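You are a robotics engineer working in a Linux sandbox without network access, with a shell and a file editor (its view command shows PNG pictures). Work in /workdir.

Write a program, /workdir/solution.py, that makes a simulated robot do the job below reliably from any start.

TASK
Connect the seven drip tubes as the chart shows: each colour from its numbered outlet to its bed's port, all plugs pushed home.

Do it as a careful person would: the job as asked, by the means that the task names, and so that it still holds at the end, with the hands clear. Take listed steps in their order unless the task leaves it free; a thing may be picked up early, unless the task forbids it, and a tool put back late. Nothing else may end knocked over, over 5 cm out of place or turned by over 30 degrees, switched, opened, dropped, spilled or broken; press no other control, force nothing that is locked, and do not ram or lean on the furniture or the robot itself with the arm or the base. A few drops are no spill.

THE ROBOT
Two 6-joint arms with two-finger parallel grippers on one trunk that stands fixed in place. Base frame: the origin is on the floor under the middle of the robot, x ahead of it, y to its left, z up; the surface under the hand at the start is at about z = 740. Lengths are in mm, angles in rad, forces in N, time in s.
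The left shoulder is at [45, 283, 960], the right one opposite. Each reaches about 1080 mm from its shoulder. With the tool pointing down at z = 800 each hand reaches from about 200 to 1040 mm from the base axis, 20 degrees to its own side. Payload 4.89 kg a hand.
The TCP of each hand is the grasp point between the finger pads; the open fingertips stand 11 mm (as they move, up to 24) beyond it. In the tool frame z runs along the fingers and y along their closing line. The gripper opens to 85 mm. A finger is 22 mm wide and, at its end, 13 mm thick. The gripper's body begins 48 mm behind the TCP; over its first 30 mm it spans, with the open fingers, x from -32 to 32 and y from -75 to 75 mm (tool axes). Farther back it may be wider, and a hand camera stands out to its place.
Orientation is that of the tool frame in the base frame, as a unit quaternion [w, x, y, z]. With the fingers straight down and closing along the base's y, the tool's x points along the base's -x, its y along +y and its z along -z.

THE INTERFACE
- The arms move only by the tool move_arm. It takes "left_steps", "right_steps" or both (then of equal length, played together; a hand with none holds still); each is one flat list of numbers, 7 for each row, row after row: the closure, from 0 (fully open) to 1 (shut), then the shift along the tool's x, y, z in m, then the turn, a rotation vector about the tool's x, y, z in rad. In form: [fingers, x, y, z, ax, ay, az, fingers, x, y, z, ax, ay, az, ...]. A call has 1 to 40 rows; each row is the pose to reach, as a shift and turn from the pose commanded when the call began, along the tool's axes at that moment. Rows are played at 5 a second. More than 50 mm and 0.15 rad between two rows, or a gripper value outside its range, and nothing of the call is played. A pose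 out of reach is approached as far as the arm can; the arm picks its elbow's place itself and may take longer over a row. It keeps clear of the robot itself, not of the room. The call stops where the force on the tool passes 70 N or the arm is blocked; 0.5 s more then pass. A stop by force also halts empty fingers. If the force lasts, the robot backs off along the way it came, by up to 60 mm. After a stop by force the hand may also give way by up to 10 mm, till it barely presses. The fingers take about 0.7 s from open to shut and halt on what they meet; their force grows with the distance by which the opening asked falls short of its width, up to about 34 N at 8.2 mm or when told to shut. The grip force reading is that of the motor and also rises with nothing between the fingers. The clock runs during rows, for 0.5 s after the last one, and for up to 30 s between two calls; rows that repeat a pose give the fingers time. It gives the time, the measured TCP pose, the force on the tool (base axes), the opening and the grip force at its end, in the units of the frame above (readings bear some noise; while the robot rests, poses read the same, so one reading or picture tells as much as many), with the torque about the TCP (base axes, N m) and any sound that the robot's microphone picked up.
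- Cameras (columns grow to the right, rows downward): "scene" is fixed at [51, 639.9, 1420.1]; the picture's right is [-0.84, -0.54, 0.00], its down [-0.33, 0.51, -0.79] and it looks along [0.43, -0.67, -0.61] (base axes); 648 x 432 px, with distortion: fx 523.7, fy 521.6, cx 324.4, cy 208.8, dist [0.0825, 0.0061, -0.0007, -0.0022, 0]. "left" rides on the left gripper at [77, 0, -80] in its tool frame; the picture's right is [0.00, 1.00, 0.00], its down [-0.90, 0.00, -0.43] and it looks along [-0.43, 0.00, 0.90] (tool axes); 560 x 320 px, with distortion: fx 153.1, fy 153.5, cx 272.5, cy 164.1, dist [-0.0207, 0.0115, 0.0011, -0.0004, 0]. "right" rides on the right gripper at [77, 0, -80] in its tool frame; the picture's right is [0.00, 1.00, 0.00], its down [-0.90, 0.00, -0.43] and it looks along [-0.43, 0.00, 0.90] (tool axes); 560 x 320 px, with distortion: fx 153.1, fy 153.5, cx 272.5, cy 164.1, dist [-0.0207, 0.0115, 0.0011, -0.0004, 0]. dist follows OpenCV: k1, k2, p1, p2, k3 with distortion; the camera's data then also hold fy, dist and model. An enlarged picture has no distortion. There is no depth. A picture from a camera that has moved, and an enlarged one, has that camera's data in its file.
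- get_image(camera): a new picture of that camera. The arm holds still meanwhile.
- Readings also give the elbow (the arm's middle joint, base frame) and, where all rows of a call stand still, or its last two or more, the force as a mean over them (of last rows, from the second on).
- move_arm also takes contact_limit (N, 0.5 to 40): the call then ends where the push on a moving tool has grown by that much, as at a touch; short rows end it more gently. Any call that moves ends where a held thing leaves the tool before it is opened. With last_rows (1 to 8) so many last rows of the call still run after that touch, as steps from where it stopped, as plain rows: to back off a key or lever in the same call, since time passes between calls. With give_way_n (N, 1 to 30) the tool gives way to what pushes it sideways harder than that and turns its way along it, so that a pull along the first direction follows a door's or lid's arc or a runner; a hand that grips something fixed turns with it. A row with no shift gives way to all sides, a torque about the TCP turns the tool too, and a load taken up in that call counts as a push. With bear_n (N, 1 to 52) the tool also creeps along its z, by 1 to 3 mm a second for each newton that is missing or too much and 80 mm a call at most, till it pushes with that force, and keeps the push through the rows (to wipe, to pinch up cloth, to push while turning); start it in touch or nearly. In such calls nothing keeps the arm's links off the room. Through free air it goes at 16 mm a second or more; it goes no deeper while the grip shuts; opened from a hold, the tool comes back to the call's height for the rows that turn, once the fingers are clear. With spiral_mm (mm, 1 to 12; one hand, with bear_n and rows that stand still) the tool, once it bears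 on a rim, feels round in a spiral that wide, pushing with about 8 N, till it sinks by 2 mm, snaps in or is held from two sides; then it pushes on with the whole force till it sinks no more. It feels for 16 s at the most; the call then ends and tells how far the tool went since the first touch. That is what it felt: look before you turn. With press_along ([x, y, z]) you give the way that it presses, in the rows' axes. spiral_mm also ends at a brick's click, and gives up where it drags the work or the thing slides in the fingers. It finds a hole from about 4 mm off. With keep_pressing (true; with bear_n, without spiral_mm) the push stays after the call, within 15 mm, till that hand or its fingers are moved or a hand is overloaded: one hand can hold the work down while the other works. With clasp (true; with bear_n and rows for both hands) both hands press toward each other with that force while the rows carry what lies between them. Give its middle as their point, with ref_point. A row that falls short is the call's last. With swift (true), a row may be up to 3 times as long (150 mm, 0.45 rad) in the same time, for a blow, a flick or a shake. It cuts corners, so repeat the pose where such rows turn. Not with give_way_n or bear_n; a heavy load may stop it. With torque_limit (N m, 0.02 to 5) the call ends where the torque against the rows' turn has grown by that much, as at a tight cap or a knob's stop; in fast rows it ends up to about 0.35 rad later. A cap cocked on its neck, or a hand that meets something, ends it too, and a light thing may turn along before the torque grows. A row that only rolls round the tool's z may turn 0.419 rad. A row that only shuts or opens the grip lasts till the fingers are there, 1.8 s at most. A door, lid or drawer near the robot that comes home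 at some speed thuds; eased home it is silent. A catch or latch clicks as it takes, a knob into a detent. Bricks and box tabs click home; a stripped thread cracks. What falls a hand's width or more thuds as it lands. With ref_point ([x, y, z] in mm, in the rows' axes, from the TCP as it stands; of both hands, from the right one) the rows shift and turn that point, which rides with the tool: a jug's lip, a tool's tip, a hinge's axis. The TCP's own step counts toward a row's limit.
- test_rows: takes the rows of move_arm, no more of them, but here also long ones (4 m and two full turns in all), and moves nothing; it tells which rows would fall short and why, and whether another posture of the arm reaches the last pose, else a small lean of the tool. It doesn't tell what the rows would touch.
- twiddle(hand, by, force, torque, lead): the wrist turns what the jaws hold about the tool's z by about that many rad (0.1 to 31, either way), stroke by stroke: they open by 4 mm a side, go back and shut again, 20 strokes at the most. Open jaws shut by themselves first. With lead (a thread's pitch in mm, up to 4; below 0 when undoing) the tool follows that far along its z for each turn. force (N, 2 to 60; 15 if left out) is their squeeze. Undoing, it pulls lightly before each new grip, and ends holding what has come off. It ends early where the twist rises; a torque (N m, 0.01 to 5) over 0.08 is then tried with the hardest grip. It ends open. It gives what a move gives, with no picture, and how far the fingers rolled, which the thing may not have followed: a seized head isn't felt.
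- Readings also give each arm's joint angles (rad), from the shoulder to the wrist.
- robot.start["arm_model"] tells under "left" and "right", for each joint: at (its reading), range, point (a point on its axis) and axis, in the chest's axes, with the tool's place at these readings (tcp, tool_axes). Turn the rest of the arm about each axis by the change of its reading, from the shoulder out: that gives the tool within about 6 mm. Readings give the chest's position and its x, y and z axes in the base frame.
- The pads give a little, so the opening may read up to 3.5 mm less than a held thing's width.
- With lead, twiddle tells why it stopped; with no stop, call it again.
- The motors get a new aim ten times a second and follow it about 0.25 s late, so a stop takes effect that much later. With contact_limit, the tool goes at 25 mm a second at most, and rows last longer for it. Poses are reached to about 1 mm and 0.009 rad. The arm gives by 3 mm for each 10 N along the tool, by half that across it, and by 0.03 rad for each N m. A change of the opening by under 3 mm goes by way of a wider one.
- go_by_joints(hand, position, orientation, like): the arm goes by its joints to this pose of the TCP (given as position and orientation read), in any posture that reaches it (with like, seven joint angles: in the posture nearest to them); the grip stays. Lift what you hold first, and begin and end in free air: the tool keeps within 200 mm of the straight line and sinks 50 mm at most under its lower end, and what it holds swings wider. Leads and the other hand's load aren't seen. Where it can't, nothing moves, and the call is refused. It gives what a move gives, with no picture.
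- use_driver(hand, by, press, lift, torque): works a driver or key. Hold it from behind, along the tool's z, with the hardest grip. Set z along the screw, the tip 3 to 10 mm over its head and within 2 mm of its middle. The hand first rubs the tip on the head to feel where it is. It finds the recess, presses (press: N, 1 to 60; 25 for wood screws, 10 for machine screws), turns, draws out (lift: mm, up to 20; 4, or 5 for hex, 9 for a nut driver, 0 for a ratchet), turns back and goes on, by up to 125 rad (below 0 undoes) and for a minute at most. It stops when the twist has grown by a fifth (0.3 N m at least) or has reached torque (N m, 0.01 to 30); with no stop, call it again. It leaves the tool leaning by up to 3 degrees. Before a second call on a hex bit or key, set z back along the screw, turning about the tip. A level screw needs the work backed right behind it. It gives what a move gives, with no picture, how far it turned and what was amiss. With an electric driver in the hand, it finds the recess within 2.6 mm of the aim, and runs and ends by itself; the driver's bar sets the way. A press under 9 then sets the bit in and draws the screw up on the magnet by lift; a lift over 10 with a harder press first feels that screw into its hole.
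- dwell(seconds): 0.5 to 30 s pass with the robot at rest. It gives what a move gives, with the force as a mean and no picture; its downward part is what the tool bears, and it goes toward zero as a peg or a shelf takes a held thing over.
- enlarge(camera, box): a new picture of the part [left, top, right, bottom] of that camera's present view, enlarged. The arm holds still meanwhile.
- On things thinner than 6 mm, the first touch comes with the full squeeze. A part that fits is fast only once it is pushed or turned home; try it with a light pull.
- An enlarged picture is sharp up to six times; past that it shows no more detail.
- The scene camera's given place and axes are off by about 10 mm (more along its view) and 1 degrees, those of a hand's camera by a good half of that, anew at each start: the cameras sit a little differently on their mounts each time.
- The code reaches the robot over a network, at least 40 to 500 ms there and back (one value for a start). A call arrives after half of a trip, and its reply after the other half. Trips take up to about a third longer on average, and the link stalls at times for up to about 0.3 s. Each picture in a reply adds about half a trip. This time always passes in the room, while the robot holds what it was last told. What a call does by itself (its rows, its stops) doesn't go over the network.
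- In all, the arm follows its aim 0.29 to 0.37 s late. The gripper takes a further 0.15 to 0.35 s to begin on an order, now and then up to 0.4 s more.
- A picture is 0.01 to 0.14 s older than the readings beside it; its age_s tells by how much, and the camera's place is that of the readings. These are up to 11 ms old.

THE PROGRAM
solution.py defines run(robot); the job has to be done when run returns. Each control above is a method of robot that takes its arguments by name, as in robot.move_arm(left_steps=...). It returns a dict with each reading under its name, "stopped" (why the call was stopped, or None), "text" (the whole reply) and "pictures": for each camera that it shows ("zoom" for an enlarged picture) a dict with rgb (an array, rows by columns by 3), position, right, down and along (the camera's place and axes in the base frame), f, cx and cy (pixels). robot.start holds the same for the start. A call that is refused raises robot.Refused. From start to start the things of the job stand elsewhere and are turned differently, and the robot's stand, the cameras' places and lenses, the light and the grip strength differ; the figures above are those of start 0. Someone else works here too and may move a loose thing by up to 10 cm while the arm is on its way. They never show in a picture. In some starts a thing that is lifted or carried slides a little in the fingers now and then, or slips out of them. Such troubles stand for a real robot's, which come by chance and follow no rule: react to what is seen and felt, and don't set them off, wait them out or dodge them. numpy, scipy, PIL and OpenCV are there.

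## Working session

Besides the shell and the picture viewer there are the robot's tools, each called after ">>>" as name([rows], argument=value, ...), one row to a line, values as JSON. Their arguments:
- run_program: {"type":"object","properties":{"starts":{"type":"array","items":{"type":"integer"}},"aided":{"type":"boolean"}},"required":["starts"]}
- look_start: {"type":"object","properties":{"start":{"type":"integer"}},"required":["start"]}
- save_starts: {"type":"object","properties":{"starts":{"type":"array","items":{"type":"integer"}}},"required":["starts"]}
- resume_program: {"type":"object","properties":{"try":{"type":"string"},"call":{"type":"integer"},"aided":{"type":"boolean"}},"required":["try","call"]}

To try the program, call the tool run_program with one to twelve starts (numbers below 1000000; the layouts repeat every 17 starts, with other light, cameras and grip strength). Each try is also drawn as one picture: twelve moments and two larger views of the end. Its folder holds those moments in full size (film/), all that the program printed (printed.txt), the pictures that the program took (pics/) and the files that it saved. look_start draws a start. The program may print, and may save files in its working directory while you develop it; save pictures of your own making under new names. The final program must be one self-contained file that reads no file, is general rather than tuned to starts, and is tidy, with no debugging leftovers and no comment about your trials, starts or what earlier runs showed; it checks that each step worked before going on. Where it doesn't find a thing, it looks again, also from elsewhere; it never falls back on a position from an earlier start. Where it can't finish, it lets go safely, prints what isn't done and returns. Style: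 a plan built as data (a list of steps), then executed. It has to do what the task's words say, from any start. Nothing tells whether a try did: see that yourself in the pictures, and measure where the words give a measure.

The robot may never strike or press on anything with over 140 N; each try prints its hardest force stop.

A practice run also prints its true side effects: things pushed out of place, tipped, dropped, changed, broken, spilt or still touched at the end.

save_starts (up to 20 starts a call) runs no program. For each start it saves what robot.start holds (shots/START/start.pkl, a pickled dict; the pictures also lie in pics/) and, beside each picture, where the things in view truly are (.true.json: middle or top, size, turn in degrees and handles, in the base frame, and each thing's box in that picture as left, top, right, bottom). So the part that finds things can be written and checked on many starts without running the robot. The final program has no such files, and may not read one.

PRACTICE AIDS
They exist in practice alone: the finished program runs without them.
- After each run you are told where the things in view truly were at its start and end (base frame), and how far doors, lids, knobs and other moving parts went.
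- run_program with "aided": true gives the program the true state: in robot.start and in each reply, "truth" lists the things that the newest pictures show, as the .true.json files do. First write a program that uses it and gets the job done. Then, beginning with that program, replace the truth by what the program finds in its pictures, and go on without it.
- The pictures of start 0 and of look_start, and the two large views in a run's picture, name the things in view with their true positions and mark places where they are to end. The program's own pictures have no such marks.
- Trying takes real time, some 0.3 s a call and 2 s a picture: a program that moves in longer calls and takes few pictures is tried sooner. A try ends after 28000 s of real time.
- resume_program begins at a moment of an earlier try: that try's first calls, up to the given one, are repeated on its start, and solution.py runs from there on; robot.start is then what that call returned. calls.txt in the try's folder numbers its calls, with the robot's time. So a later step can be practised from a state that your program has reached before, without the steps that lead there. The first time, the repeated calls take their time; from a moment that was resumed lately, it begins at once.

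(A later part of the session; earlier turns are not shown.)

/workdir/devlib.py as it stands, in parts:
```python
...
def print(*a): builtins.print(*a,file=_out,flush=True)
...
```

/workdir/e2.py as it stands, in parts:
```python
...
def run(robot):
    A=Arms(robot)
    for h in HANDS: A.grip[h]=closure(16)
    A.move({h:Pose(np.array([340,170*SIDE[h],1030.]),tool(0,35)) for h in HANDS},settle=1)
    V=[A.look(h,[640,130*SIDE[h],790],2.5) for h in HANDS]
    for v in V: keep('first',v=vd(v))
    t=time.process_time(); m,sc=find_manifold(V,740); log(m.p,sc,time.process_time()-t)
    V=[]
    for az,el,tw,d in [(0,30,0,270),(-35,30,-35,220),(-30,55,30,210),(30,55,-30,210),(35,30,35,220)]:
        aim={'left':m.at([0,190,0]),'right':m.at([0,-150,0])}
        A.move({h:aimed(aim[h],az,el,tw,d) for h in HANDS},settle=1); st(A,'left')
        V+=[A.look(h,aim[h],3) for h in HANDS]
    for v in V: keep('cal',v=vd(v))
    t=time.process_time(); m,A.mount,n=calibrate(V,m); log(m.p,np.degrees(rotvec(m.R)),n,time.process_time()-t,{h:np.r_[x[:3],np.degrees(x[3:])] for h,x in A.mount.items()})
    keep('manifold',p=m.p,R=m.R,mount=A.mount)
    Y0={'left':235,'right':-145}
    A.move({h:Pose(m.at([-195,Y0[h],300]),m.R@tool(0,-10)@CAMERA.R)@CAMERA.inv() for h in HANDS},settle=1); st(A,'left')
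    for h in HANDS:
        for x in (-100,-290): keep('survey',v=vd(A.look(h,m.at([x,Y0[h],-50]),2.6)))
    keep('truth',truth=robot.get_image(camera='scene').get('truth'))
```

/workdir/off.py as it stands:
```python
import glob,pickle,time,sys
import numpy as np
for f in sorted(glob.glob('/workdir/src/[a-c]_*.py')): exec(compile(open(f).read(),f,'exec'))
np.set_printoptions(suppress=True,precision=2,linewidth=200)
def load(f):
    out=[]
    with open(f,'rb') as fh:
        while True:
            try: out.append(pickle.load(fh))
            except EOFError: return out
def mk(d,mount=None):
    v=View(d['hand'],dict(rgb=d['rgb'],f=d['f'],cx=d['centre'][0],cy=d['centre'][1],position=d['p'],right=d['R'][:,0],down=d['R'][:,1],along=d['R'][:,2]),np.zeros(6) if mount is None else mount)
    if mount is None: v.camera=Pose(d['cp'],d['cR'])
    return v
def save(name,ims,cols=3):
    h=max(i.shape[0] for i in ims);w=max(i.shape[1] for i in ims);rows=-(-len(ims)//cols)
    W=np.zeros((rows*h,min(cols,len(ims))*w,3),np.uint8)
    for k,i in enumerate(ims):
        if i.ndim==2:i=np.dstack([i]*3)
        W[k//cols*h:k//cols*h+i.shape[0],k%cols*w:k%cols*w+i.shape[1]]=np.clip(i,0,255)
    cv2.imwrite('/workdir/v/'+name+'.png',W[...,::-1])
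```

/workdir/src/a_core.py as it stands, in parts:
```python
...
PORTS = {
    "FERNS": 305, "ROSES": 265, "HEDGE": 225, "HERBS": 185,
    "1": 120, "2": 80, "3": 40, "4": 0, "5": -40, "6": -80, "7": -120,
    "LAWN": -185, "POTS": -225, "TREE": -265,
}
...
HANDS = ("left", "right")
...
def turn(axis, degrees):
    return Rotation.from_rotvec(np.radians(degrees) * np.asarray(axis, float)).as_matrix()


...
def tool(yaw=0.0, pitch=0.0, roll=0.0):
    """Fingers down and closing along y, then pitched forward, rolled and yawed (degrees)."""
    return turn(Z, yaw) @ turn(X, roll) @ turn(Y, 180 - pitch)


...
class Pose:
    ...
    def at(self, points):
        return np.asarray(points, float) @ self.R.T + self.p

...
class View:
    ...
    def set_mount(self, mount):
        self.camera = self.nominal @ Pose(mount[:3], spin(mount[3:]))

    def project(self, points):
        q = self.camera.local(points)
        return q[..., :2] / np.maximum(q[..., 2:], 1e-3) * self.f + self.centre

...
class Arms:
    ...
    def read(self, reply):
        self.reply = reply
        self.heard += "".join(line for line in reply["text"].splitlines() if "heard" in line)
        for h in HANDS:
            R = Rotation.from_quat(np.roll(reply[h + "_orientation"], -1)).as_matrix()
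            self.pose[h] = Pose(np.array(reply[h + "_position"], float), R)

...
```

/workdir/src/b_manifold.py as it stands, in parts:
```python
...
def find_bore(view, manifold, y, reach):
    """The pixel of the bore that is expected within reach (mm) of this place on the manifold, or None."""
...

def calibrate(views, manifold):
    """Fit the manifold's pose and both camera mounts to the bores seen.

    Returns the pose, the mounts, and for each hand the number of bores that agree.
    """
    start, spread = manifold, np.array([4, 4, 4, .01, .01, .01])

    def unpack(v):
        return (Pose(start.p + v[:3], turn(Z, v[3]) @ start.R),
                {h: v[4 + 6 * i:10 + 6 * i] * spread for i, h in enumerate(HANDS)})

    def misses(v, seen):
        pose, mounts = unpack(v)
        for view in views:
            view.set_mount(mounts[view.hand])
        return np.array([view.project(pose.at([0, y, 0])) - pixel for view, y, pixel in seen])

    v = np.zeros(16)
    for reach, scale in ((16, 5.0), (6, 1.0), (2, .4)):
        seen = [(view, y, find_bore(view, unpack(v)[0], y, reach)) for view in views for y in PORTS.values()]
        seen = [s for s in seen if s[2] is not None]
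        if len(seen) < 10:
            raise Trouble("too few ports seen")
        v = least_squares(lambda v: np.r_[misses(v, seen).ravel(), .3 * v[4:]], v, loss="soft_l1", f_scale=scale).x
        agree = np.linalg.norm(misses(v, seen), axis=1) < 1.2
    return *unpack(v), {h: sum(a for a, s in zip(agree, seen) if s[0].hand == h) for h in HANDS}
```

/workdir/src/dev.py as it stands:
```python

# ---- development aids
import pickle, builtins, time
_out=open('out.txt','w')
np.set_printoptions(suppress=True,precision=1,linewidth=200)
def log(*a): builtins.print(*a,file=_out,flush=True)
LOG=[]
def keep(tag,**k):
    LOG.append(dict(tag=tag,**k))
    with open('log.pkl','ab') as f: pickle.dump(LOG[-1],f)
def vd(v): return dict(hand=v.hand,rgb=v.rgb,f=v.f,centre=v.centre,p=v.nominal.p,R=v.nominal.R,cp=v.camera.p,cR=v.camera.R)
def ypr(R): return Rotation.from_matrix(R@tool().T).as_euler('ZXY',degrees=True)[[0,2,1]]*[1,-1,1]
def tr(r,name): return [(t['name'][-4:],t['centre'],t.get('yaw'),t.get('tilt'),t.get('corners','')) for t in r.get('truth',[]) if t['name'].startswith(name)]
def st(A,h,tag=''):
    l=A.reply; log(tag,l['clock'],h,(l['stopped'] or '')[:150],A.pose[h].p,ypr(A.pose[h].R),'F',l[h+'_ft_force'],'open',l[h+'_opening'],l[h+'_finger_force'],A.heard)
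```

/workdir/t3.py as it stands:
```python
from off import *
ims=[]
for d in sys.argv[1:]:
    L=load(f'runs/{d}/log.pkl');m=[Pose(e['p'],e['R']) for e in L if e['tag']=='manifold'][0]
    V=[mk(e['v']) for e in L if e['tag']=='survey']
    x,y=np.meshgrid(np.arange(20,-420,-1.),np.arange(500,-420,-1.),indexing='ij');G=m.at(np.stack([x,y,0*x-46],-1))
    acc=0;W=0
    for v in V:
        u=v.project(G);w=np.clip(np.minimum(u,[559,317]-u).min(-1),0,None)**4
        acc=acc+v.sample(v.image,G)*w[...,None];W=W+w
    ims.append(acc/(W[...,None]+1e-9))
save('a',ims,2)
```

View /workdir/v/a.png

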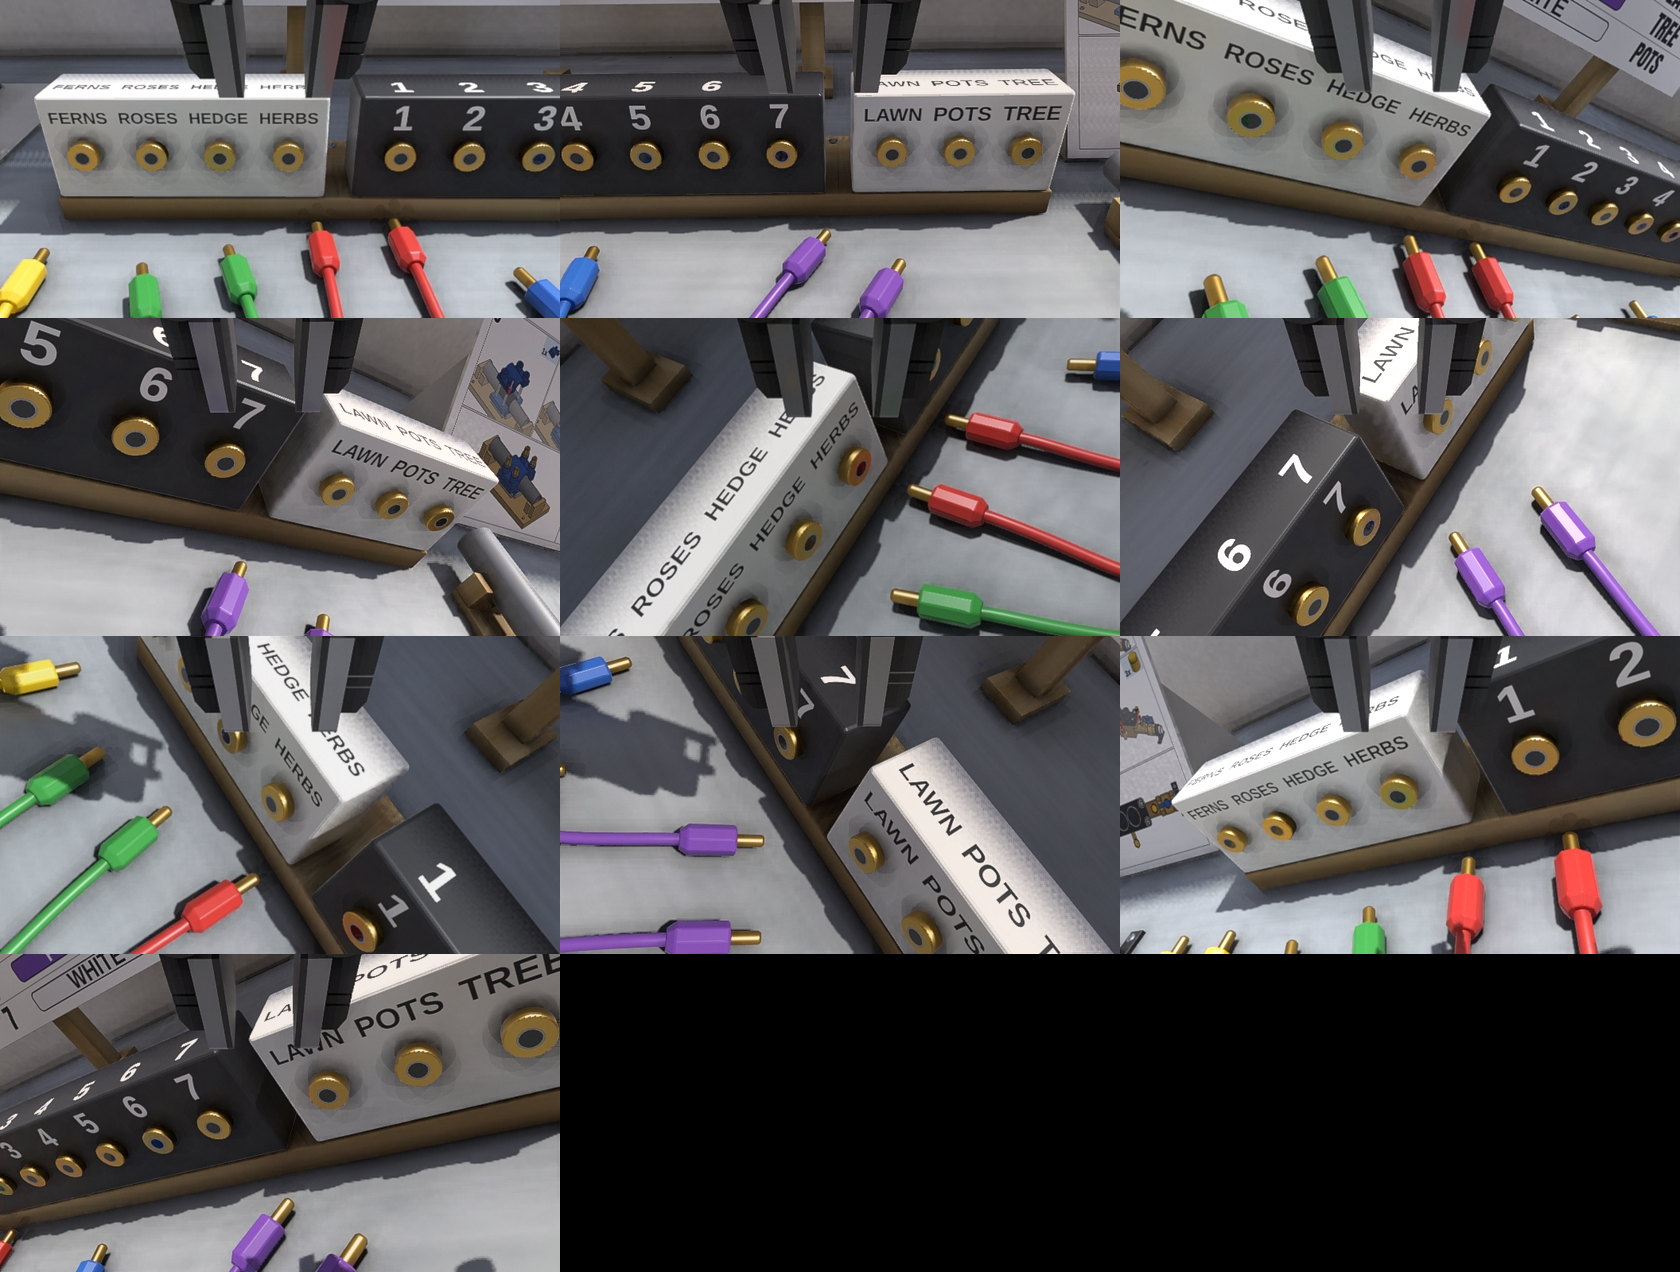

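```bash
cd /workdir; python - <<'E'
s=open('src/b_manifold.py').read()
s=s[:s.index('def calibrate')]+'''def calibrate(views, guess):
    """Fit the manifold's pose and both camera mounts to the bores seen.

    Returns the pose, the mounts, and for each hand the number of pictures that agree with them.
    """
    spread = np.array([4, 4, 4, .01, .01, .01])

    def unpack(v):
        mounts = {h: v[4 + 6 * i:10 + 6 * i] * spread for i, h in enumerate(HANDS)}
        for view in views:
            view.set_mount(mounts[view.hand])
        return Pose(guess.p + v[:3], turn(Z, v[3]) @ guess.R), mounts

    def misses(v):
        pose = unpack(v)[0]
        return [view.project(pose.at(np.outer(list(bores), Y))) - list(bores.values()) for view, bores in seen]

    def residuals(v):
        """A shift common to one picture's bores counts once: it comes from that picture's pose reading."""
        return np.concatenate([v[4:]] + [np.r_[m.mean(0) / .4, (m - m.mean(0)).ravel() / .2] for m in misses(v)])

    v = np.zeros(16)
    for reach, scale in ((16, 10.0), (6, 3.0), (2, 1.5)):
        pose = unpack(v)[0]
        seen = [(view, {y: find_bore(view, pose, y, reach) for y in PORTS.values()}) for view in views]
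        seen = [(view, {y: b for y, b in bores.items() if b is not None}) for view, bores in seen]
        seen = [(view, bores) for view, bores in seen if len(bores) >= 2]
        v = least_squares(residuals, v, loss="soft_l1", f_scale=scale).x
    agree = [view.hand for (view, _), m in zip(seen, misses(v)) if np.median(np.linalg.norm(m, axis=1)) < 1]
    return *unpack(v), {h: agree.count(h) for h in HANDS}
'''
open('src/b_manifold.py','w').write(s)
s=open('e2.py').read()
s=s.replace('[(0,30,0,270),(-35,30,-35,220),(-30,55,30,210),(30,55,-30,210),(35,30,35,220)]','[(0,25,0,240),(-35,30,-25,220),(-25,35,25,220),(0,35,35,210),(0,55,0,220),(0,35,-35,210),(25,35,-25,220),(35,30,25,220)]').replace('for h in HANDS},settle=1); st','for h in HANDS},settle=3); st').replace('aim[h],3)','aim[h],2.6)').replace('[-195,Y0[h],300]),m.R@tool(0,-10)','[-185,Y0[h],300]),m.R@tool(0,-5)').replace('(-100,-290)','(-90,-280)')
s=s.replace("    keep('truth',truth=robot.get_image(camera='scene').get('truth'))\n","")
open('e2.py','w').write(s)
E
cat src/a_core.py src/b_manifold.py src/dev.py e2.py > solution.py; python - <<'E'
from off import *
for d in ('015_start0','015_start3','015_start5','015_start16'):
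    L=load(f'runs/{d}/log.pkl');e=[e for e in L if e['tag']=='manifold'][0];m=Pose(e['p']+[8,5,-5],e['R'])
    m,mo,n=calibrate([mk(x['v'],np.zeros(6)) for x in L if x['tag']=='cal'],m);print(m.p,n)
E
```

```text
[539.94 -30.69 789.24] {'left': 2, 'right': 5}
[589.96 -29.58 789.21] {'left': 5, 'right': 5}
[639.53  20.22 789.72] {'left': 3, 'right': 5}
[889.55 -29.67 789.55] {'left': 4, 'right': 4}
```

>>> run_program(starts=[1,2,4,6,7,8,9,10,11,12,13,14])

```text
start 1: the program ran to its end; ended at 50 s after 32 calls; force stops 0; side effects: none; picture: runs/016_start1/film.png
truly, at the start (base frame, mm): red drip tube middle [576.0, 54.0, 746.0]; red plug middle [676.0, 61.0, 747.0], turned -73.0 degrees; red plug middle [662.0, 107.0, 748.0], turned -73.0 degrees; blue drip tube middle [567.0, -105.0, 746.0]; blue plug middle [667.0, -134.0, 747.0], turned -82.0 degrees; blue plug middle [660.0, -86.0, 747.0], turned -83.0 degrees; yellow drip tube middle [540.0, 223.0, 744.0]; yellow plug middle [641.0, 239.0, 747.0], turned -67.0 degrees; yellow plug middle [622.0, 283.0, 747.0], turned -67.0 degrees; green drip tube middle [541.0, -12.0, 744.0]; green plug middle [642.0, 10.0, 747.0], turned -60.0 degrees; green plug middle [618.0, 51.0, 747.0], turned -60.0 degrees; orange drip tube middle [564.0, -269.0, 747.0]; orange plug middle [655.0, -249.0, 747.0], turned -93.0 degrees; orange plug middle [653.0, -297.0, 747.0], turned -93.0 degrees; purple drip tube middle [414.0, -229.0, 744.0]
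truly, at the end (base frame, mm): red drip tube middle [576.0, 54.0, 746.0]; red plug middle [676.0, 61.0, 747.0], turned -73.0 degrees; red plug middle [662.0, 107.0, 748.0], turned -73.0 degrees; blue drip tube middle [567.0, -105.0, 746.0]; blue plug middle [667.0, -134.0, 747.0], turned -82.0 degrees; blue plug middle [660.0, -86.0, 747.0], turned -83.0 degrees; yellow drip tube middle [540.0, 223.0, 744.0]; yellow plug middle [641.0, 239.0, 747.0], turned -67.0 degrees; yellow plug middle [622.0, 283.0, 747.0], turned -67.0 degrees; green drip tube middle [541.0, -12.0, 744.0]; green plug middle [642.0, 10.0, 747.0], turned -60.0 degrees; green plug middle [618.0, 51.0, 747.0], turned -60.0 degrees; orange drip tube middle [564.0, -269.0, 747.0]; orange plug middle [655.0, -249.0, 747.0], turned -93.0 degrees; orange plug middle [653.0, -297.0, 747.0], turned -93.0 degrees; purple drip tube middle [414.0, -229.0, 744.0]

start 2: the program ran to its end; ended at 38 s after 32 calls; force stops 0; side effects: none; picture: runs/016_start2/film.png
truly, at the start (base frame, mm): red drip tube middle [477.0, 174.0, 744.0]; red plug middle [570.0, 134.0, 747.0], turned -99.0 degrees; red plug middle [578.0, 181.0, 747.0], turned -99.0 degrees; blue drip tube middle [498.0, -157.0, 744.0]; blue plug middle [581.0, -217.0, 747.0], turned -112.0 degrees; blue plug middle [599.0, -173.0, 747.0], turned -112.0 degrees; yellow drip tube middle [340.0, 169.0, 745.0]; yellow plug middle [447.0, 177.0, 748.0], turned -70.0 degrees; yellow plug middle [406.0, 256.0, 747.0], turned -52.0 degrees; green drip tube middle [380.0, 55.0, 744.0]; green plug middle [475.0, 17.0, 747.0], turned -98.0 degrees; green plug middle [481.0, 65.0, 747.0], turned -98.0 degrees; orange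 drip tube middle [508.0, -260.0, 744.0]; orange plug middle [609.0, -271.0, 747.0], turned -110.0 degrees; orange plug middle [593.0, -316.0, 747.0], turned -110.0 degrees; purple drip tube middle [320.0, -281.0, 744.0]
truly, at the end (base frame, mm): red drip tube middle [477.0, 174.0, 744.0]; red plug middle [570.0, 134.0, 747.0], turned -99.0 degrees; red plug middle [578.0, 181.0, 747.0], turned -99.0 degrees; blue drip tube middle [498.0, -157.0, 744.0]; blue plug middle [581.0, -217.0, 747.0], turned -112.0 degrees; blue plug middle [599.0, -173.0, 747.0], turned -112.0 degrees; yellow drip tube middle [340.0, 169.0, 745.0]; yellow plug middle [447.0, 177.0, 748.0], turned -70.0 degrees; yellow plug middle [406.0, 256.0, 747.0], turned -52.0 degrees; green drip tube middle [380.0, 55.0, 744.0]; green plug middle [475.0, 17.0, 747.0], turned -98.0 degrees; green plug middle [481.0, 65.0, 747.0], turned -98.0 degrees; orange drip tube middle [508.0, -260.0, 744.0]; orange plug middle [609.0, -271.0, 747.0], turned -110.0 degrees; orange plug middle [593.0, -316.0, 747.0], turned -110.0 degrees; purple drip tube middle [320.0, -281.0, 744.0]

start 4: the program ran to its end; ended at 43 s after 32 calls; force stops 0; side effects: none; picture: runs/016_start4/film.png
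truly, at the start (base frame, mm): red drip tube middle [409.0, 183.0, 744.0]; red plug middle [504.0, 147.0, 747.0], turned -97.0 degrees; red plug middle [510.0, 195.0, 747.0], turned -97.0 degrees; blue drip tube middle [422.0, -193.0, 744.0]; blue plug middle [516.0, -151.0, 747.0], turned -52.0 degrees; blue plug middle [479.0, -106.0, 747.0], turned -47.0 degrees; yellow drip tube middle [237.0, 234.0, 744.0]; yellow plug middle [315.0, 166.0, 747.0], turned -116.0 degrees; yellow plug middle [340.0, 225.0, 747.0], turned -110.0 degrees; green drip tube middle [424.0, 72.0, 744.0]; green plug middle [522.0, 45.0, 747.0], turned -92.0 degrees; green plug middle [524.0, 93.0, 747.0], turned -92.0 degrees; orange drip tube middle [402.0, -259.0, 746.0]; orange plug middle [488.0, -308.0, 748.0], turned -133.0 degrees; orange plug middle [470.0, -334.0, 747.0], turned -125.0 degrees; purple drip tube middle [249.0, -361.0, 744.0]
truly, at the end (base frame, mm): red drip tube middle [409.0, 183.0, 744.0]; red plug middle [504.0, 147.0, 747.0], turned -97.0 degrees; red plug middle [510.0, 195.0, 747.0], turned -97.0 degrees; blue drip tube middle [422.0, -193.0, 744.0]; blue plug middle [516.0, -151.0, 747.0], turned -52.0 degrees; blue plug middle [479.0, -106.0, 747.0], turned -47.0 degrees; yellow drip tube middle [237.0, 234.0, 744.0]; yellow plug middle [315.0, 166.0, 747.0], turned -116.0 degrees; yellow plug middle [340.0, 225.0, 747.0], turned -110.0 degrees; green drip tube middle [424.0, 72.0, 744.0]; green plug middle [522.0, 45.0, 747.0], turned -92.0 degrees; green plug middle [524.0, 93.0, 747.0], turned -92.0 degrees; orange drip tube middle [402.0, -259.0, 746.0]; orange plug middle [488.0, -308.0, 748.0], turned -133.0 degrees; orange plug middle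 [470.0, -334.0, 747.0], turned -125.0 degrees; purple drip tube middle [249.0, -361.0, 744.0]

start 6: the program ran to its end; ended at 40 s after 32 calls; force stops 0; side effects: none; picture: runs/016_start6/film.png
truly, at the start (base frame, mm): red drip tube middle [357.0, 240.0, 746.0]; red plug middle [447.0, 191.0, 747.0], turned -105.0 degrees; red plug middle [456.0, 229.0, 748.0], turned -111.0 degrees; blue drip tube middle [517.0, 84.0, 745.0]; blue plug middle [607.0, 40.0, 747.0], turned -106.0 degrees; blue plug middle [620.0, 86.0, 747.0], turned -106.0 degrees; yellow drip tube middle [425.0, 276.0, 744.0]; yellow plug middle [517.0, 319.0, 747.0], turned -51.0 degrees; yellow plug middle [487.0, 357.0, 747.0], turned -51.0 degrees; green drip tube middle [454.0, 102.0, 744.0]; green plug middle [548.0, 64.0, 747.0], turned -99.0 degrees; green plug middle [556.0, 111.0, 747.0], turned -99.0 degrees; orange drip tube middle [523.0, -116.0, 746.0]; orange plug middle [596.0, -49.0, 747.0], turned -56.0 degrees; orange plug middle [623.0, -88.0, 747.0], turned -55.0 degrees; purple drip tube middle [388.0, -181.0, 744.0]
truly, at the end (base frame, mm): red drip tube middle [357.0, 240.0, 746.0]; red plug middle [447.0, 191.0, 747.0], turned -105.0 degrees; red plug middle [456.0, 229.0, 748.0], turned -111.0 degrees; blue drip tube middle [517.0, 84.0, 745.0]; blue plug middle [607.0, 40.0, 747.0], turned -106.0 degrees; blue plug middle [620.0, 86.0, 747.0], turned -106.0 degrees; yellow drip tube middle [425.0, 276.0, 744.0]; yellow plug middle [517.0, 319.0, 747.0], turned -51.0 degrees; yellow plug middle [487.0, 357.0, 747.0], turned -51.0 degrees; green drip tube middle [454.0, 102.0, 744.0]; green plug middle [548.0, 64.0, 747.0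], turned -99.0 degrees; green plug middle [556.0, 111.0, 747.0], turned -99.0 degrees; orange drip tube middle [523.0, -116.0, 746.0]; orange plug middle [596.0, -49.0, 747.0], turned -56.0 degrees; orange plug middle [623.0, -88.0, 747.0], turned -55.0 degrees; purple drip tube middle [388.0, -181.0, 744.0]

start 7: the program ran to its end; ended at 38 s after 32 calls; force stops 0; side effects: none; picture: runs/016_start7/film.png
truly, at the start (base frame, mm): red drip tube middle [474.0, 198.0, 751.0]; red plug middle [554.0, 136.0, 747.0], turned -113.0 degrees; red plug middle [573.0, 180.0, 747.0], turned -113.0 degrees; blue drip tube middle [444.0, 5.0, 744.0]; blue plug middle [545.0, 10.0, 747.0], turned -74.0 degrees; blue plug middle [532.0, 56.0, 747.0], turned -74.0 degrees; yellow drip tube middle [322.0, 210.0, 744.0]; yellow plug middle [423.0, 225.0, 747.0], turned -68.0 degrees; yellow plug middle [405.0, 269.0, 747.0], turned -68.0 degrees; green drip tube middle [393.0, 181.0, 744.0]; green plug middle [467.0, 153.0, 747.0], turned -125.0 degrees; green plug middle [495.0, 192.0, 747.0], turned -125.0 degrees; orange drip tube middle [475.0, -207.0, 750.0]; orange plug middle [567.0, -247.0, 747.0], turned -127.0 degrees; orange plug middle [538.0, -286.0, 748.0], turned -127.0 degrees; purple drip tube middle [371.0, -322.0, 744.0]
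truly, at the end (base frame, mm): red drip tube middle [474.0, 198.0, 751.0]; red plug middle [554.0, 136.0, 747.0], turned -113.0 degrees; red plug middle [573.0, 180.0, 747.0], turned -113.0 degrees; blue drip tube middle [444.0, 5.0, 744.0]; blue plug middle [545.0, 10.0, 747.0], turned -74.0 degrees; blue plug middle [532.0, 56.0, 747.0], turned -74.0 degrees; yellow drip tube middle [322.0, 210.0, 744.0]; yellow plug middle [423.0, 225.0, 747.0], turned -68.0 degrees; yellow plug middle [405.0, 269.0, 747.0], turned -68.0 degrees; green drip tube middle [393.0, 181.0, 744.0]; green plug middle [467.0, 153.0, 747.0], turned -125.0 degrees; green plug middle [495.0, 192.0, 747.0], turned -125.0 degrees; orange drip tube middle [475.0, -207.0, 750.0]; orange plug middle [567.0, -247.0, 747.0], turned -127.0 degrees; orange plug middle [538.0, -286.0, 748.0], turned -127.0 degrees; purple drip tube middle [371.0, -322.0, 744.0]

start 8: the program ran to its end; ended at 36 s after 32 calls; force stops 0; side effects: none; picture: runs/016_start8/film.png
truly, at the start (base frame, mm): red drip tube middle [416.0, 100.0, 744.0]; red plug middle [508.0, 57.0, 747.0], turned -102.0 degrees; red plug middle [518.0, 104.0, 747.0], turned -102.0 degrees; blue drip tube middle [412.0, -81.0, 747.0]; blue plug middle [513.0, -83.0, 748.0], turned -77.0 degrees; blue plug middle [502.0, -36.0, 747.0], turned -77.0 degrees; yellow drip tube middle [399.0, 252.0, 744.0]; yellow plug middle [488.0, 210.0, 747.0], turned -108.0 degrees; yellow plug middle [503.0, 255.0, 747.0], turned -108.0 degrees; green drip tube middle [298.0, -50.0, 744.0]; green plug middle [400.0, -61.0, 747.0], turned -83.0 degrees; green plug middle [393.0, -13.0, 747.0], turned -83.0 degrees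; orange drip tube middle [409.0, -255.0, 744.0]; orange plug middle [502.0, -217.0, 747.0], turned -83.0 degrees; orange plug middle [512.0, -272.0, 747.0], turned -86.0 degrees; purple drip tube middle [370.0, -306.0, 748.0]
truly, at the end (base frame, mm): red drip tube middle [416.0, 100.0, 744.0]; red plug middle [508.0, 57.0, 747.0], turned -102.0 degrees; red plug middle [518.0, 104.0, 747.0], turned -102.0 degrees; blue drip tube middle [412.0, -81.0, 747.0]; blue plug middle [513.0, -83.0, 748.0], turned -77.0 degrees; blue plug middle [502.0, -36.0, 747.0], turned -77.0 degrees; yellow drip tube middle [399.0, 252.0, 744.0]; yellow plug middle [488.0, 210.0, 747.0], turned -108.0 degrees; yellow plug middle [503.0, 255.0, 747.0], turned -108.0 degrees; green drip tube middle [298.0, -50.0, 744.0]; green plug middle [400.0, -61.0, 747.0], turned -83.0 degrees; green plug middle [393.0, -13.0, 747.0], turned -83.0 degrees; orange drip tube middle [409.0, -255.0, 744.0]; orange plug middle [502.0, -217.0, 747.0], turned -83.0 degrees; orange plug middle [512.0, -272.0, 747.0], turned -86.0 degrees; purple drip tube middle [370.0, -306.0, 748.0]

start 9: the program ran to its end; ended at 37 s after 32 calls; force stops 0; side effects: none; picture: runs/016_start9/film.png
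truly, at the start (base frame, mm): red drip tube middle [560.0, 311.0, 744.0]; red plug middle [651.0, 351.0, 747.0], turned -58.0 degrees; red plug middle [626.0, 392.0, 747.0], turned -58.0 degrees; blue drip tube middle [557.0, -6.0, 750.0]; blue plug middle [659.0, -6.0, 748.0], turned -77.0 degrees; blue plug middle [648.0, 39.0, 748.0], turned -77.0 degrees; yellow drip tube middle [417.0, 379.0, 744.0]; yellow plug middle [499.0, 319.0, 747.0], turned -112.0 degrees; yellow plug middle [518.0, 363.0, 747.0], turned -113.0 degrees; green drip tube middle [508.0, 140.0, 744.0]; green plug middle [600.0, 184.0, 747.0], turned -51.0 degrees; green plug middle [569.0, 221.0, 747.0], turned -51.0 degrees; orange drip tube middle [389.0, -91.0, 745.0]; orange plug middle [486.0, -61.0, 750.0], turned -86.0 degrees; orange plug middle [489.0, -100.0, 747.0], turned -82.0 degrees; purple drip tube middle [496.0, -55.0, 748.0]
truly, at the end (base frame, mm): red drip tube middle [560.0, 311.0, 744.0]; red plug middle [651.0, 351.0, 747.0], turned -58.0 degrees; red plug middle [626.0, 392.0, 747.0], turned -58.0 degrees; blue drip tube middle [557.0, -6.0, 750.0]; blue plug middle [659.0, -6.0, 748.0], turned -77.0 degrees; blue plug middle [648.0, 39.0, 748.0], turned -77.0 degrees; yellow drip tube middle [417.0, 379.0, 744.0]; yellow plug middle [499.0, 319.0, 747.0], turned -112.0 degrees; yellow plug middle [518.0, 363.0, 747.0], turned -113.0 degrees; green drip tube middle [508.0, 140.0, 744.0]; green plug middle [600.0, 184.0, 747.0], turned -51.0 degrees; green plug middle [569.0, 221.0, 747.0], turned -51.0 degrees; orange drip tube middle [389.0, -91.0, 745.0]; orange plug middle [486.0, -61.0, 750.0], turned -86.0 degrees; orange plug middle [489.0, -100.0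, 747.0], turned -82.0 degrees; purple drip tube middle [496.0, -55.0, 748.0]

start 10: the program ran to its end; ended at 44 s after 32 calls; force stops 0; side effects: none; picture: runs/016_start10/film.png
truly, at the start (base frame, mm): red drip tube middle [408.0, 244.0, 744.0]; red plug middle [509.0, 257.0, 747.0], turned -69.0 degrees; red plug middle [492.0, 302.0, 747.0], turned -69.0 degrees; blue drip tube middle [510.0, 223.0, 744.0]; blue plug middle [595.0, 199.0, 747.0], turned -112.0 degrees; blue plug middle [613.0, 244.0, 747.0], turned -112.0 degrees; yellow drip tube middle [482.0, 389.0, 744.0]; yellow plug middle [583.0, 401.0, 747.0], turned -70.0 degrees; yellow plug middle [567.0, 446.0, 747.0], turned -70.0 degrees; green drip tube middle [499.0, 43.0, 754.0]; green plug middle [599.0, 54.0, 748.0], turned -69.0 degrees; green plug middle [582.0, 98.0, 748.0], turned -71.0 degrees; orange drip tube middle [496.0, -10.0, 744.0]; orange plug middle [596.0, -5.0, 747.0], turned -101.0 degrees; orange plug middle [591.0, -45.0, 747.0], turned -97.0 degrees; purple drip tube middle [452.0, -152.0, 744.0]
truly, at the end (base frame, mm): red drip tube middle [408.0, 244.0, 744.0]; red plug middle [509.0, 257.0, 747.0], turned -69.0 degrees; red plug middle [492.0, 302.0, 747.0], turned -69.0 degrees; blue drip tube middle [510.0, 223.0, 744.0]; blue plug middle [595.0, 199.0, 747.0], turned -112.0 degrees; blue plug middle [613.0, 244.0, 747.0], turned -112.0 degrees; yellow drip tube middle [482.0, 389.0, 744.0]; yellow plug middle [583.0, 401.0, 747.0], turned -70.0 degrees; yellow plug middle [567.0, 446.0, 747.0], turned -70.0 degrees; green drip tube middle [499.0, 43.0, 754.0]; green plug middle [599.0, 54.0, 748.0], turned -69.0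 degrees; green plug middle [582.0, 98.0, 748.0], turned -71.0 degrees; orange drip tube middle [496.0, -10.0, 744.0]; orange plug middle [596.0, -5.0, 747.0], turned -101.0 degrees; orange plug middle [591.0, -45.0, 747.0], turned -97.0 degrees; purple drip tube middle [452.0, -152.0, 744.0]

start 11: the program ran to its end; ended at 47 s after 32 calls; force stops 0; side effects: none; picture: runs/016_start11/film.png
truly, at the start (base frame, mm): red drip tube middle [298.0, 184.0, 744.0]; red plug middle [384.0, 128.0, 747.0], turned -109.0 degrees; red plug middle [400.0, 174.0, 747.0], turned -109.0 degrees; blue drip tube middle [356.0, -2.0, 744.0]; blue plug middle [453.0, -33.0, 747.0], turned -94.0 degrees; blue plug middle [457.0, 15.0, 747.0], turned -94.0 degrees; yellow drip tube middle [460.0, 195.0, 744.0]; yellow plug middle [559.0, 162.0, 747.0], turned -87.0 degrees; yellow plug middle [557.0, 210.0, 747.0], turned -87.0 degrees; green drip tube middle [447.0, 97.0, 744.0]; green plug middle [544.0, 74.0, 747.0], turned -95.0 degrees; green plug middle [548.0, 122.0, 747.0], turned -95.0 degrees; orange drip tube middle [454.0, -96.0, 744.0]; orange plug middle [551.0, -125.0, 747.0], turned -121.0 degrees; orange plug middle [527.0, -167.0, 747.0], turned -121.0 degrees; purple drip tube middle [443.0, -305.0, 744.0]
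truly, at the end (base frame, mm): red drip tube middle [298.0, 184.0, 744.0]; red plug middle [384.0, 128.0, 747.0], turned -109.0 degrees; red plug middle [400.0, 174.0, 747.0], turned -109.0 degrees; blue drip tube middle [356.0, -2.0, 744.0]; blue plug middle [453.0, -33.0, 747.0], turned -94.0 degrees; blue plug middle [457.0, 15.0, 747.0], turned -94.0 degrees; yellow drip tube middle [460.0, 195.0, 744.0]; yellow plug middle [559.0, 162.0, 747.0], turned -87.0 degrees; yellow plug middle [557.0, 210.0, 747.0], turned -87.0 degrees; green drip tube middle [447.0, 97.0, 744.0]; green plug middle [544.0, 74.0, 747.0], turned -95.0 degrees; green plug middle [548.0, 122.0, 747.0], turned -95.0 degrees; orange drip tube middle [454.0, -96.0, 744.0]; orange plug middle [551.0, -125.0, 747.0], turned -121.0 degrees; orange plug middle [527.0, -167.0, 747.0], turned -121.0 degrees; purple drip tube middle [443.0, -305.0, 744.0]

start 12: the program ran to its end; ended at 41 s after 32 calls; force stops 0; side effects: none; picture: runs/016_start12/film.png
truly, at the start (base frame, mm): red drip tube middle [456.0, 342.0, 744.0]; red plug middle [552.0, 310.0, 747.0], turned -95.0 degrees; red plug middle [556.0, 356.0, 747.0], turned -96.0 degrees; blue drip tube middle [459.0, 244.0, 744.0]; blue plug middle [546.0, 191.0, 747.0], turned -108.0 degrees; blue plug middle [560.0, 237.0, 747.0], turned -108.0 degrees; yellow drip tube middle [476.0, 413.0, 748.0]; yellow plug middle [486.0, 518.0, 748.0], turned 161.0 degrees; yellow plug middle [556.0, 483.0, 748.0], turned 146.0 degrees; green drip tube middle [394.0, 136.0, 744.0]; green plug middle [473.0, 71.0, 747.0], turned -115.0 degrees; green plug middle [494.0, 115.0, 747.0], turned -116.0 degrees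; orange drip tube middle [474.0, -111.0, 746.0]; orange plug middle [572.0, -117.0, 747.0], turned -100.0 degrees; orange plug middle [563.0, -167.0, 747.0], turned -103.0 degrees; purple drip tube middle [380.0, -94.0, 744.0]
truly, at the end (base frame, mm): red drip tube middle [456.0, 342.0, 744.0]; red plug middle [552.0, 310.0, 747.0], turned -95.0 degrees; red plug middle [556.0, 356.0, 747.0], turned -96.0 degrees; blue drip tube middle [459.0, 244.0, 744.0]; blue plug middle [546.0, 191.0, 747.0], turned -108.0 degrees; blue plug middle [560.0, 237.0, 747.0], turned -108.0 degrees; yellow drip tube middle [476.0, 413.0, 748.0]; yellow plug middle [486.0, 518.0, 748.0], turned 161.0 degrees; yellow plug middle [556.0, 483.0, 748.0], turned 146.0 degrees; green drip tube middle [394.0, 136.0, 744.0]; green plug middle [473.0, 71.0, 747.0], turned -115.0 degrees; green plug middle [494.0, 115.0, 747.0], turned -116.0 degrees; orange drip tube middle [474.0, -111.0, 746.0]; orange plug middle [572.0, -117.0, 747.0], turned -100.0 degrees; orange plug middle [563.0, -167.0, 747.0], turned -103.0 degrees; purple drip tube middle [380.0, -94.0, 744.0]

start 13: the program ran to its end; ended at 40 s after 32 calls; force stops 0; side effects: none; picture: runs/016_start13/film.png
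truly, at the start (base frame, mm): red drip tube middle [463.0, 47.0, 744.0]; red plug middle [561.0, 20.0, 747.0], turned -91.0 degrees; red plug middle [563.0, 68.0, 747.0], turned -92.0 degrees; blue drip tube middle [451.0, -45.0, 744.0]; blue plug middle [534.0, -104.0, 747.0], turned -112.0 degrees; blue plug middle [552.0, -59.0, 747.0], turned -112.0 degrees; yellow drip tube middle [271.0, 155.0, 744.0]; yellow plug middle [372.0, 170.0, 747.0], turned -68.0 degrees; yellow plug middle [354.0, 215.0, 747.0], turned -68.0 degrees; green drip tube middle [424.0, 145.0, 744.0]; green plug middle [508.0, 111.0, 747.0], turned -116.0 degrees; green plug middle [529.0, 154.0, 747.0], turned -116.0 degrees; orange drip tube middle [470.0, -321.0, 751.0]; orange plug middle [550.0, -259.0, 747.0], turned -65.0 degrees; orange plug middle [570.0, -302.0, 747.0], turned -65.0 degrees; purple drip tube middle [369.0, -298.0, 744.0]
truly, at the end (base frame, mm): red drip tube middle [463.0, 47.0, 744.0]; red plug middle [561.0, 20.0, 747.0], turned -91.0 degrees; red plug middle [563.0, 68.0, 747.0], turned -92.0 degrees; blue drip tube middle [451.0, -45.0, 744.0]; blue plug middle [534.0, -104.0, 747.0], turned -112.0 degrees; blue plug middle [552.0, -59.0, 747.0], turned -112.0 degrees; yellow drip tube middle [271.0, 155.0, 744.0]; yellow plug middle [372.0, 170.0, 747.0], turned -68.0 degrees; yellow plug middle [354.0, 215.0, 747.0], turned -68.0 degrees; green drip tube middle [424.0, 145.0, 744.0]; green plug middle [508.0, 111.0, 747.0], turned -116.0 degrees; green plug middle [529.0, 154.0, 747.0], turned -116.0 degrees; orange drip tube middle [470.0, -321.0, 751.0]; orange plug middle [550.0, -259.0, 747.0], turned -65.0 degrees; orange plug middle [570.0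, -302.0, 747.0], turned -65.0 degrees; purple drip tube middle [369.0, -298.0, 744.0]

start 14: the program ran to its end; ended at 43 s after 32 calls; force stops 0; side effects: none; picture: runs/016_start14/film.png
truly, at the start (base frame, mm): red drip tube middle [297.0, -8.0, 743.0]; red plug middle [398.0, -16.0, 747.0], turned -81.0 degrees; red plug middle [391.0, 31.0, 747.0], turned -81.0 degrees; blue drip tube middle [480.0, 8.0, 744.0]; blue plug middle [565.0, -48.0, 747.0], turned -110.0 degrees; blue plug middle [581.0, -3.0, 747.0], turned -110.0 degrees; yellow drip tube middle [528.0, 271.0, 744.0]; yellow plug middle [615.0, 257.0, 747.0], turned -105.0 degrees; yellow plug middle [628.0, 303.0, 747.0], turned -105.0 degrees; green drip tube middle [520.0, 147.0, 744.0]; green plug middle [618.0, 119.0, 747.0], turned -92.0 degrees; green plug middle [619.0, 167.0, 747.0], turned -92.0 degrees; orange drip tube middle [521.0, -328.0, 750.0]; orange plug middle [604.0, -276.0, 748.0], turned -67.0 degrees; orange plug middle [623.0, -320.0, 747.0], turned -66.0 degrees; purple drip tube middle [433.0, -288.0, 744.0]
truly, at the end (base frame, mm): red drip tube middle [297.0, -8.0, 743.0]; red plug middle [398.0, -16.0, 747.0], turned -81.0 degrees; red plug middle [391.0, 31.0, 747.0], turned -81.0 degrees; blue drip tube middle [480.0, 8.0, 744.0]; blue plug middle [565.0, -48.0, 747.0], turned -110.0 degrees; blue plug middle [581.0, -3.0, 747.0], turned -110.0 degrees; yellow drip tube middle [528.0, 271.0, 744.0]; yellow plug middle [615.0, 257.0, 747.0], turned -105.0 degrees; yellow plug middle [628.0, 303.0, 747.0], turned -105.0 degrees; green drip tube middle [520.0, 147.0, 744.0]; green plug middle [618.0, 119.0, 747.0],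 turned -92.0 degrees; green plug middle [619.0, 167.0, 747.0], turned -92.0 degrees; orange drip tube middle [521.0, -328.0, 750.0]; orange plug middle [604.0, -276.0, 748.0], turned -67.0 degrees; orange plug middle [623.0, -320.0, 747.0], turned -66.0 degrees; purple drip tube middle [433.0, -288.0, 744.0]
```

```bash
cd /workdir; for s in 1 2 4 6 7 8 9 10 11 12 13 14; do echo $s $(grep -v "^ [0-9]" runs/016_start$s/out.txt | cut -c1-62); done; python t3.py 016_start{1,2,4,6,7,8}; cp v/a.png v/b.png; python t3.py 016_start{9,10,11,12,13,14}
```

```text
1 [700. -27.5 785. ] 24.586006 6.428890942 [690.2 -29.7 789.6] [0. 0. 0.] {'left': 8, 'right': 8} 3.25781
2 [630. -77.5 792.5] 22.168404 6.396392909999999 [639.9 -79.6 789.6] [0. 0. 0.] {'left': 8, 'right': 8} 3.48666
4 [540. -80. 797.5] 13.909057 6.656791606 [539.9 -79.3 789.6] [0. 0. 0.1] {'left': 8, 'right': 8} 3.12
6 [650. 77.5 785. ] 23.859133 6.471184686999999 [640.1 70.4 789.6] [0. 0. 0.] {'left': 8, 'right': 8} 3.59159
7 [590. -35. 795.] 22.173298 6.803344266 [589.7 -29.9 789.6] [0. 0. 0.] {'left': 8, 'right': 8} 3.12345
8 [540. -85. 787.5] 19.18005 6.503284504 [539.4 -79.3 789.4] [ 0. 0. -0.] {'left': 8, 'right': 8} 3.41
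9 [700. 67.5 787.5] 25.0 6.588112782 [689.9 70.1 789.5] [0. 0. 0.] {'left': 8, 'right': 8} 3.53590
10 [640. 70. 795.] 17.433992 6.693210474 [639.7 70.9 789.2] [0. 0. 0.1] {'left': 8, 'right': 7} 3.17
11 [600. -30. 782.5] 22.714325 6.499210861 [589.3 -29.6 789.4] [ 0. 0. -0.] {'left': 7, 'right': 8} 3.29
12 [590. 67.5 792.5] 18.479671 6.444152280000001 [589.9 70.7 789.7] [0. 0. 0.1] {'left': 8, 'right': 8} 3.21
13 [590. -80. 787.5] 23.222174 6.672333344 [590. -80.1 789.3] [0. 0. 0.] {'left': 8, 'right': 8} 3.05796
14 [640. -75. 797.5] 24.13667 6.331859365000001 [639.3 -79.3 789.6] [0. 0. 0.] {'left': 8, 'right': 8} 3.09120
```

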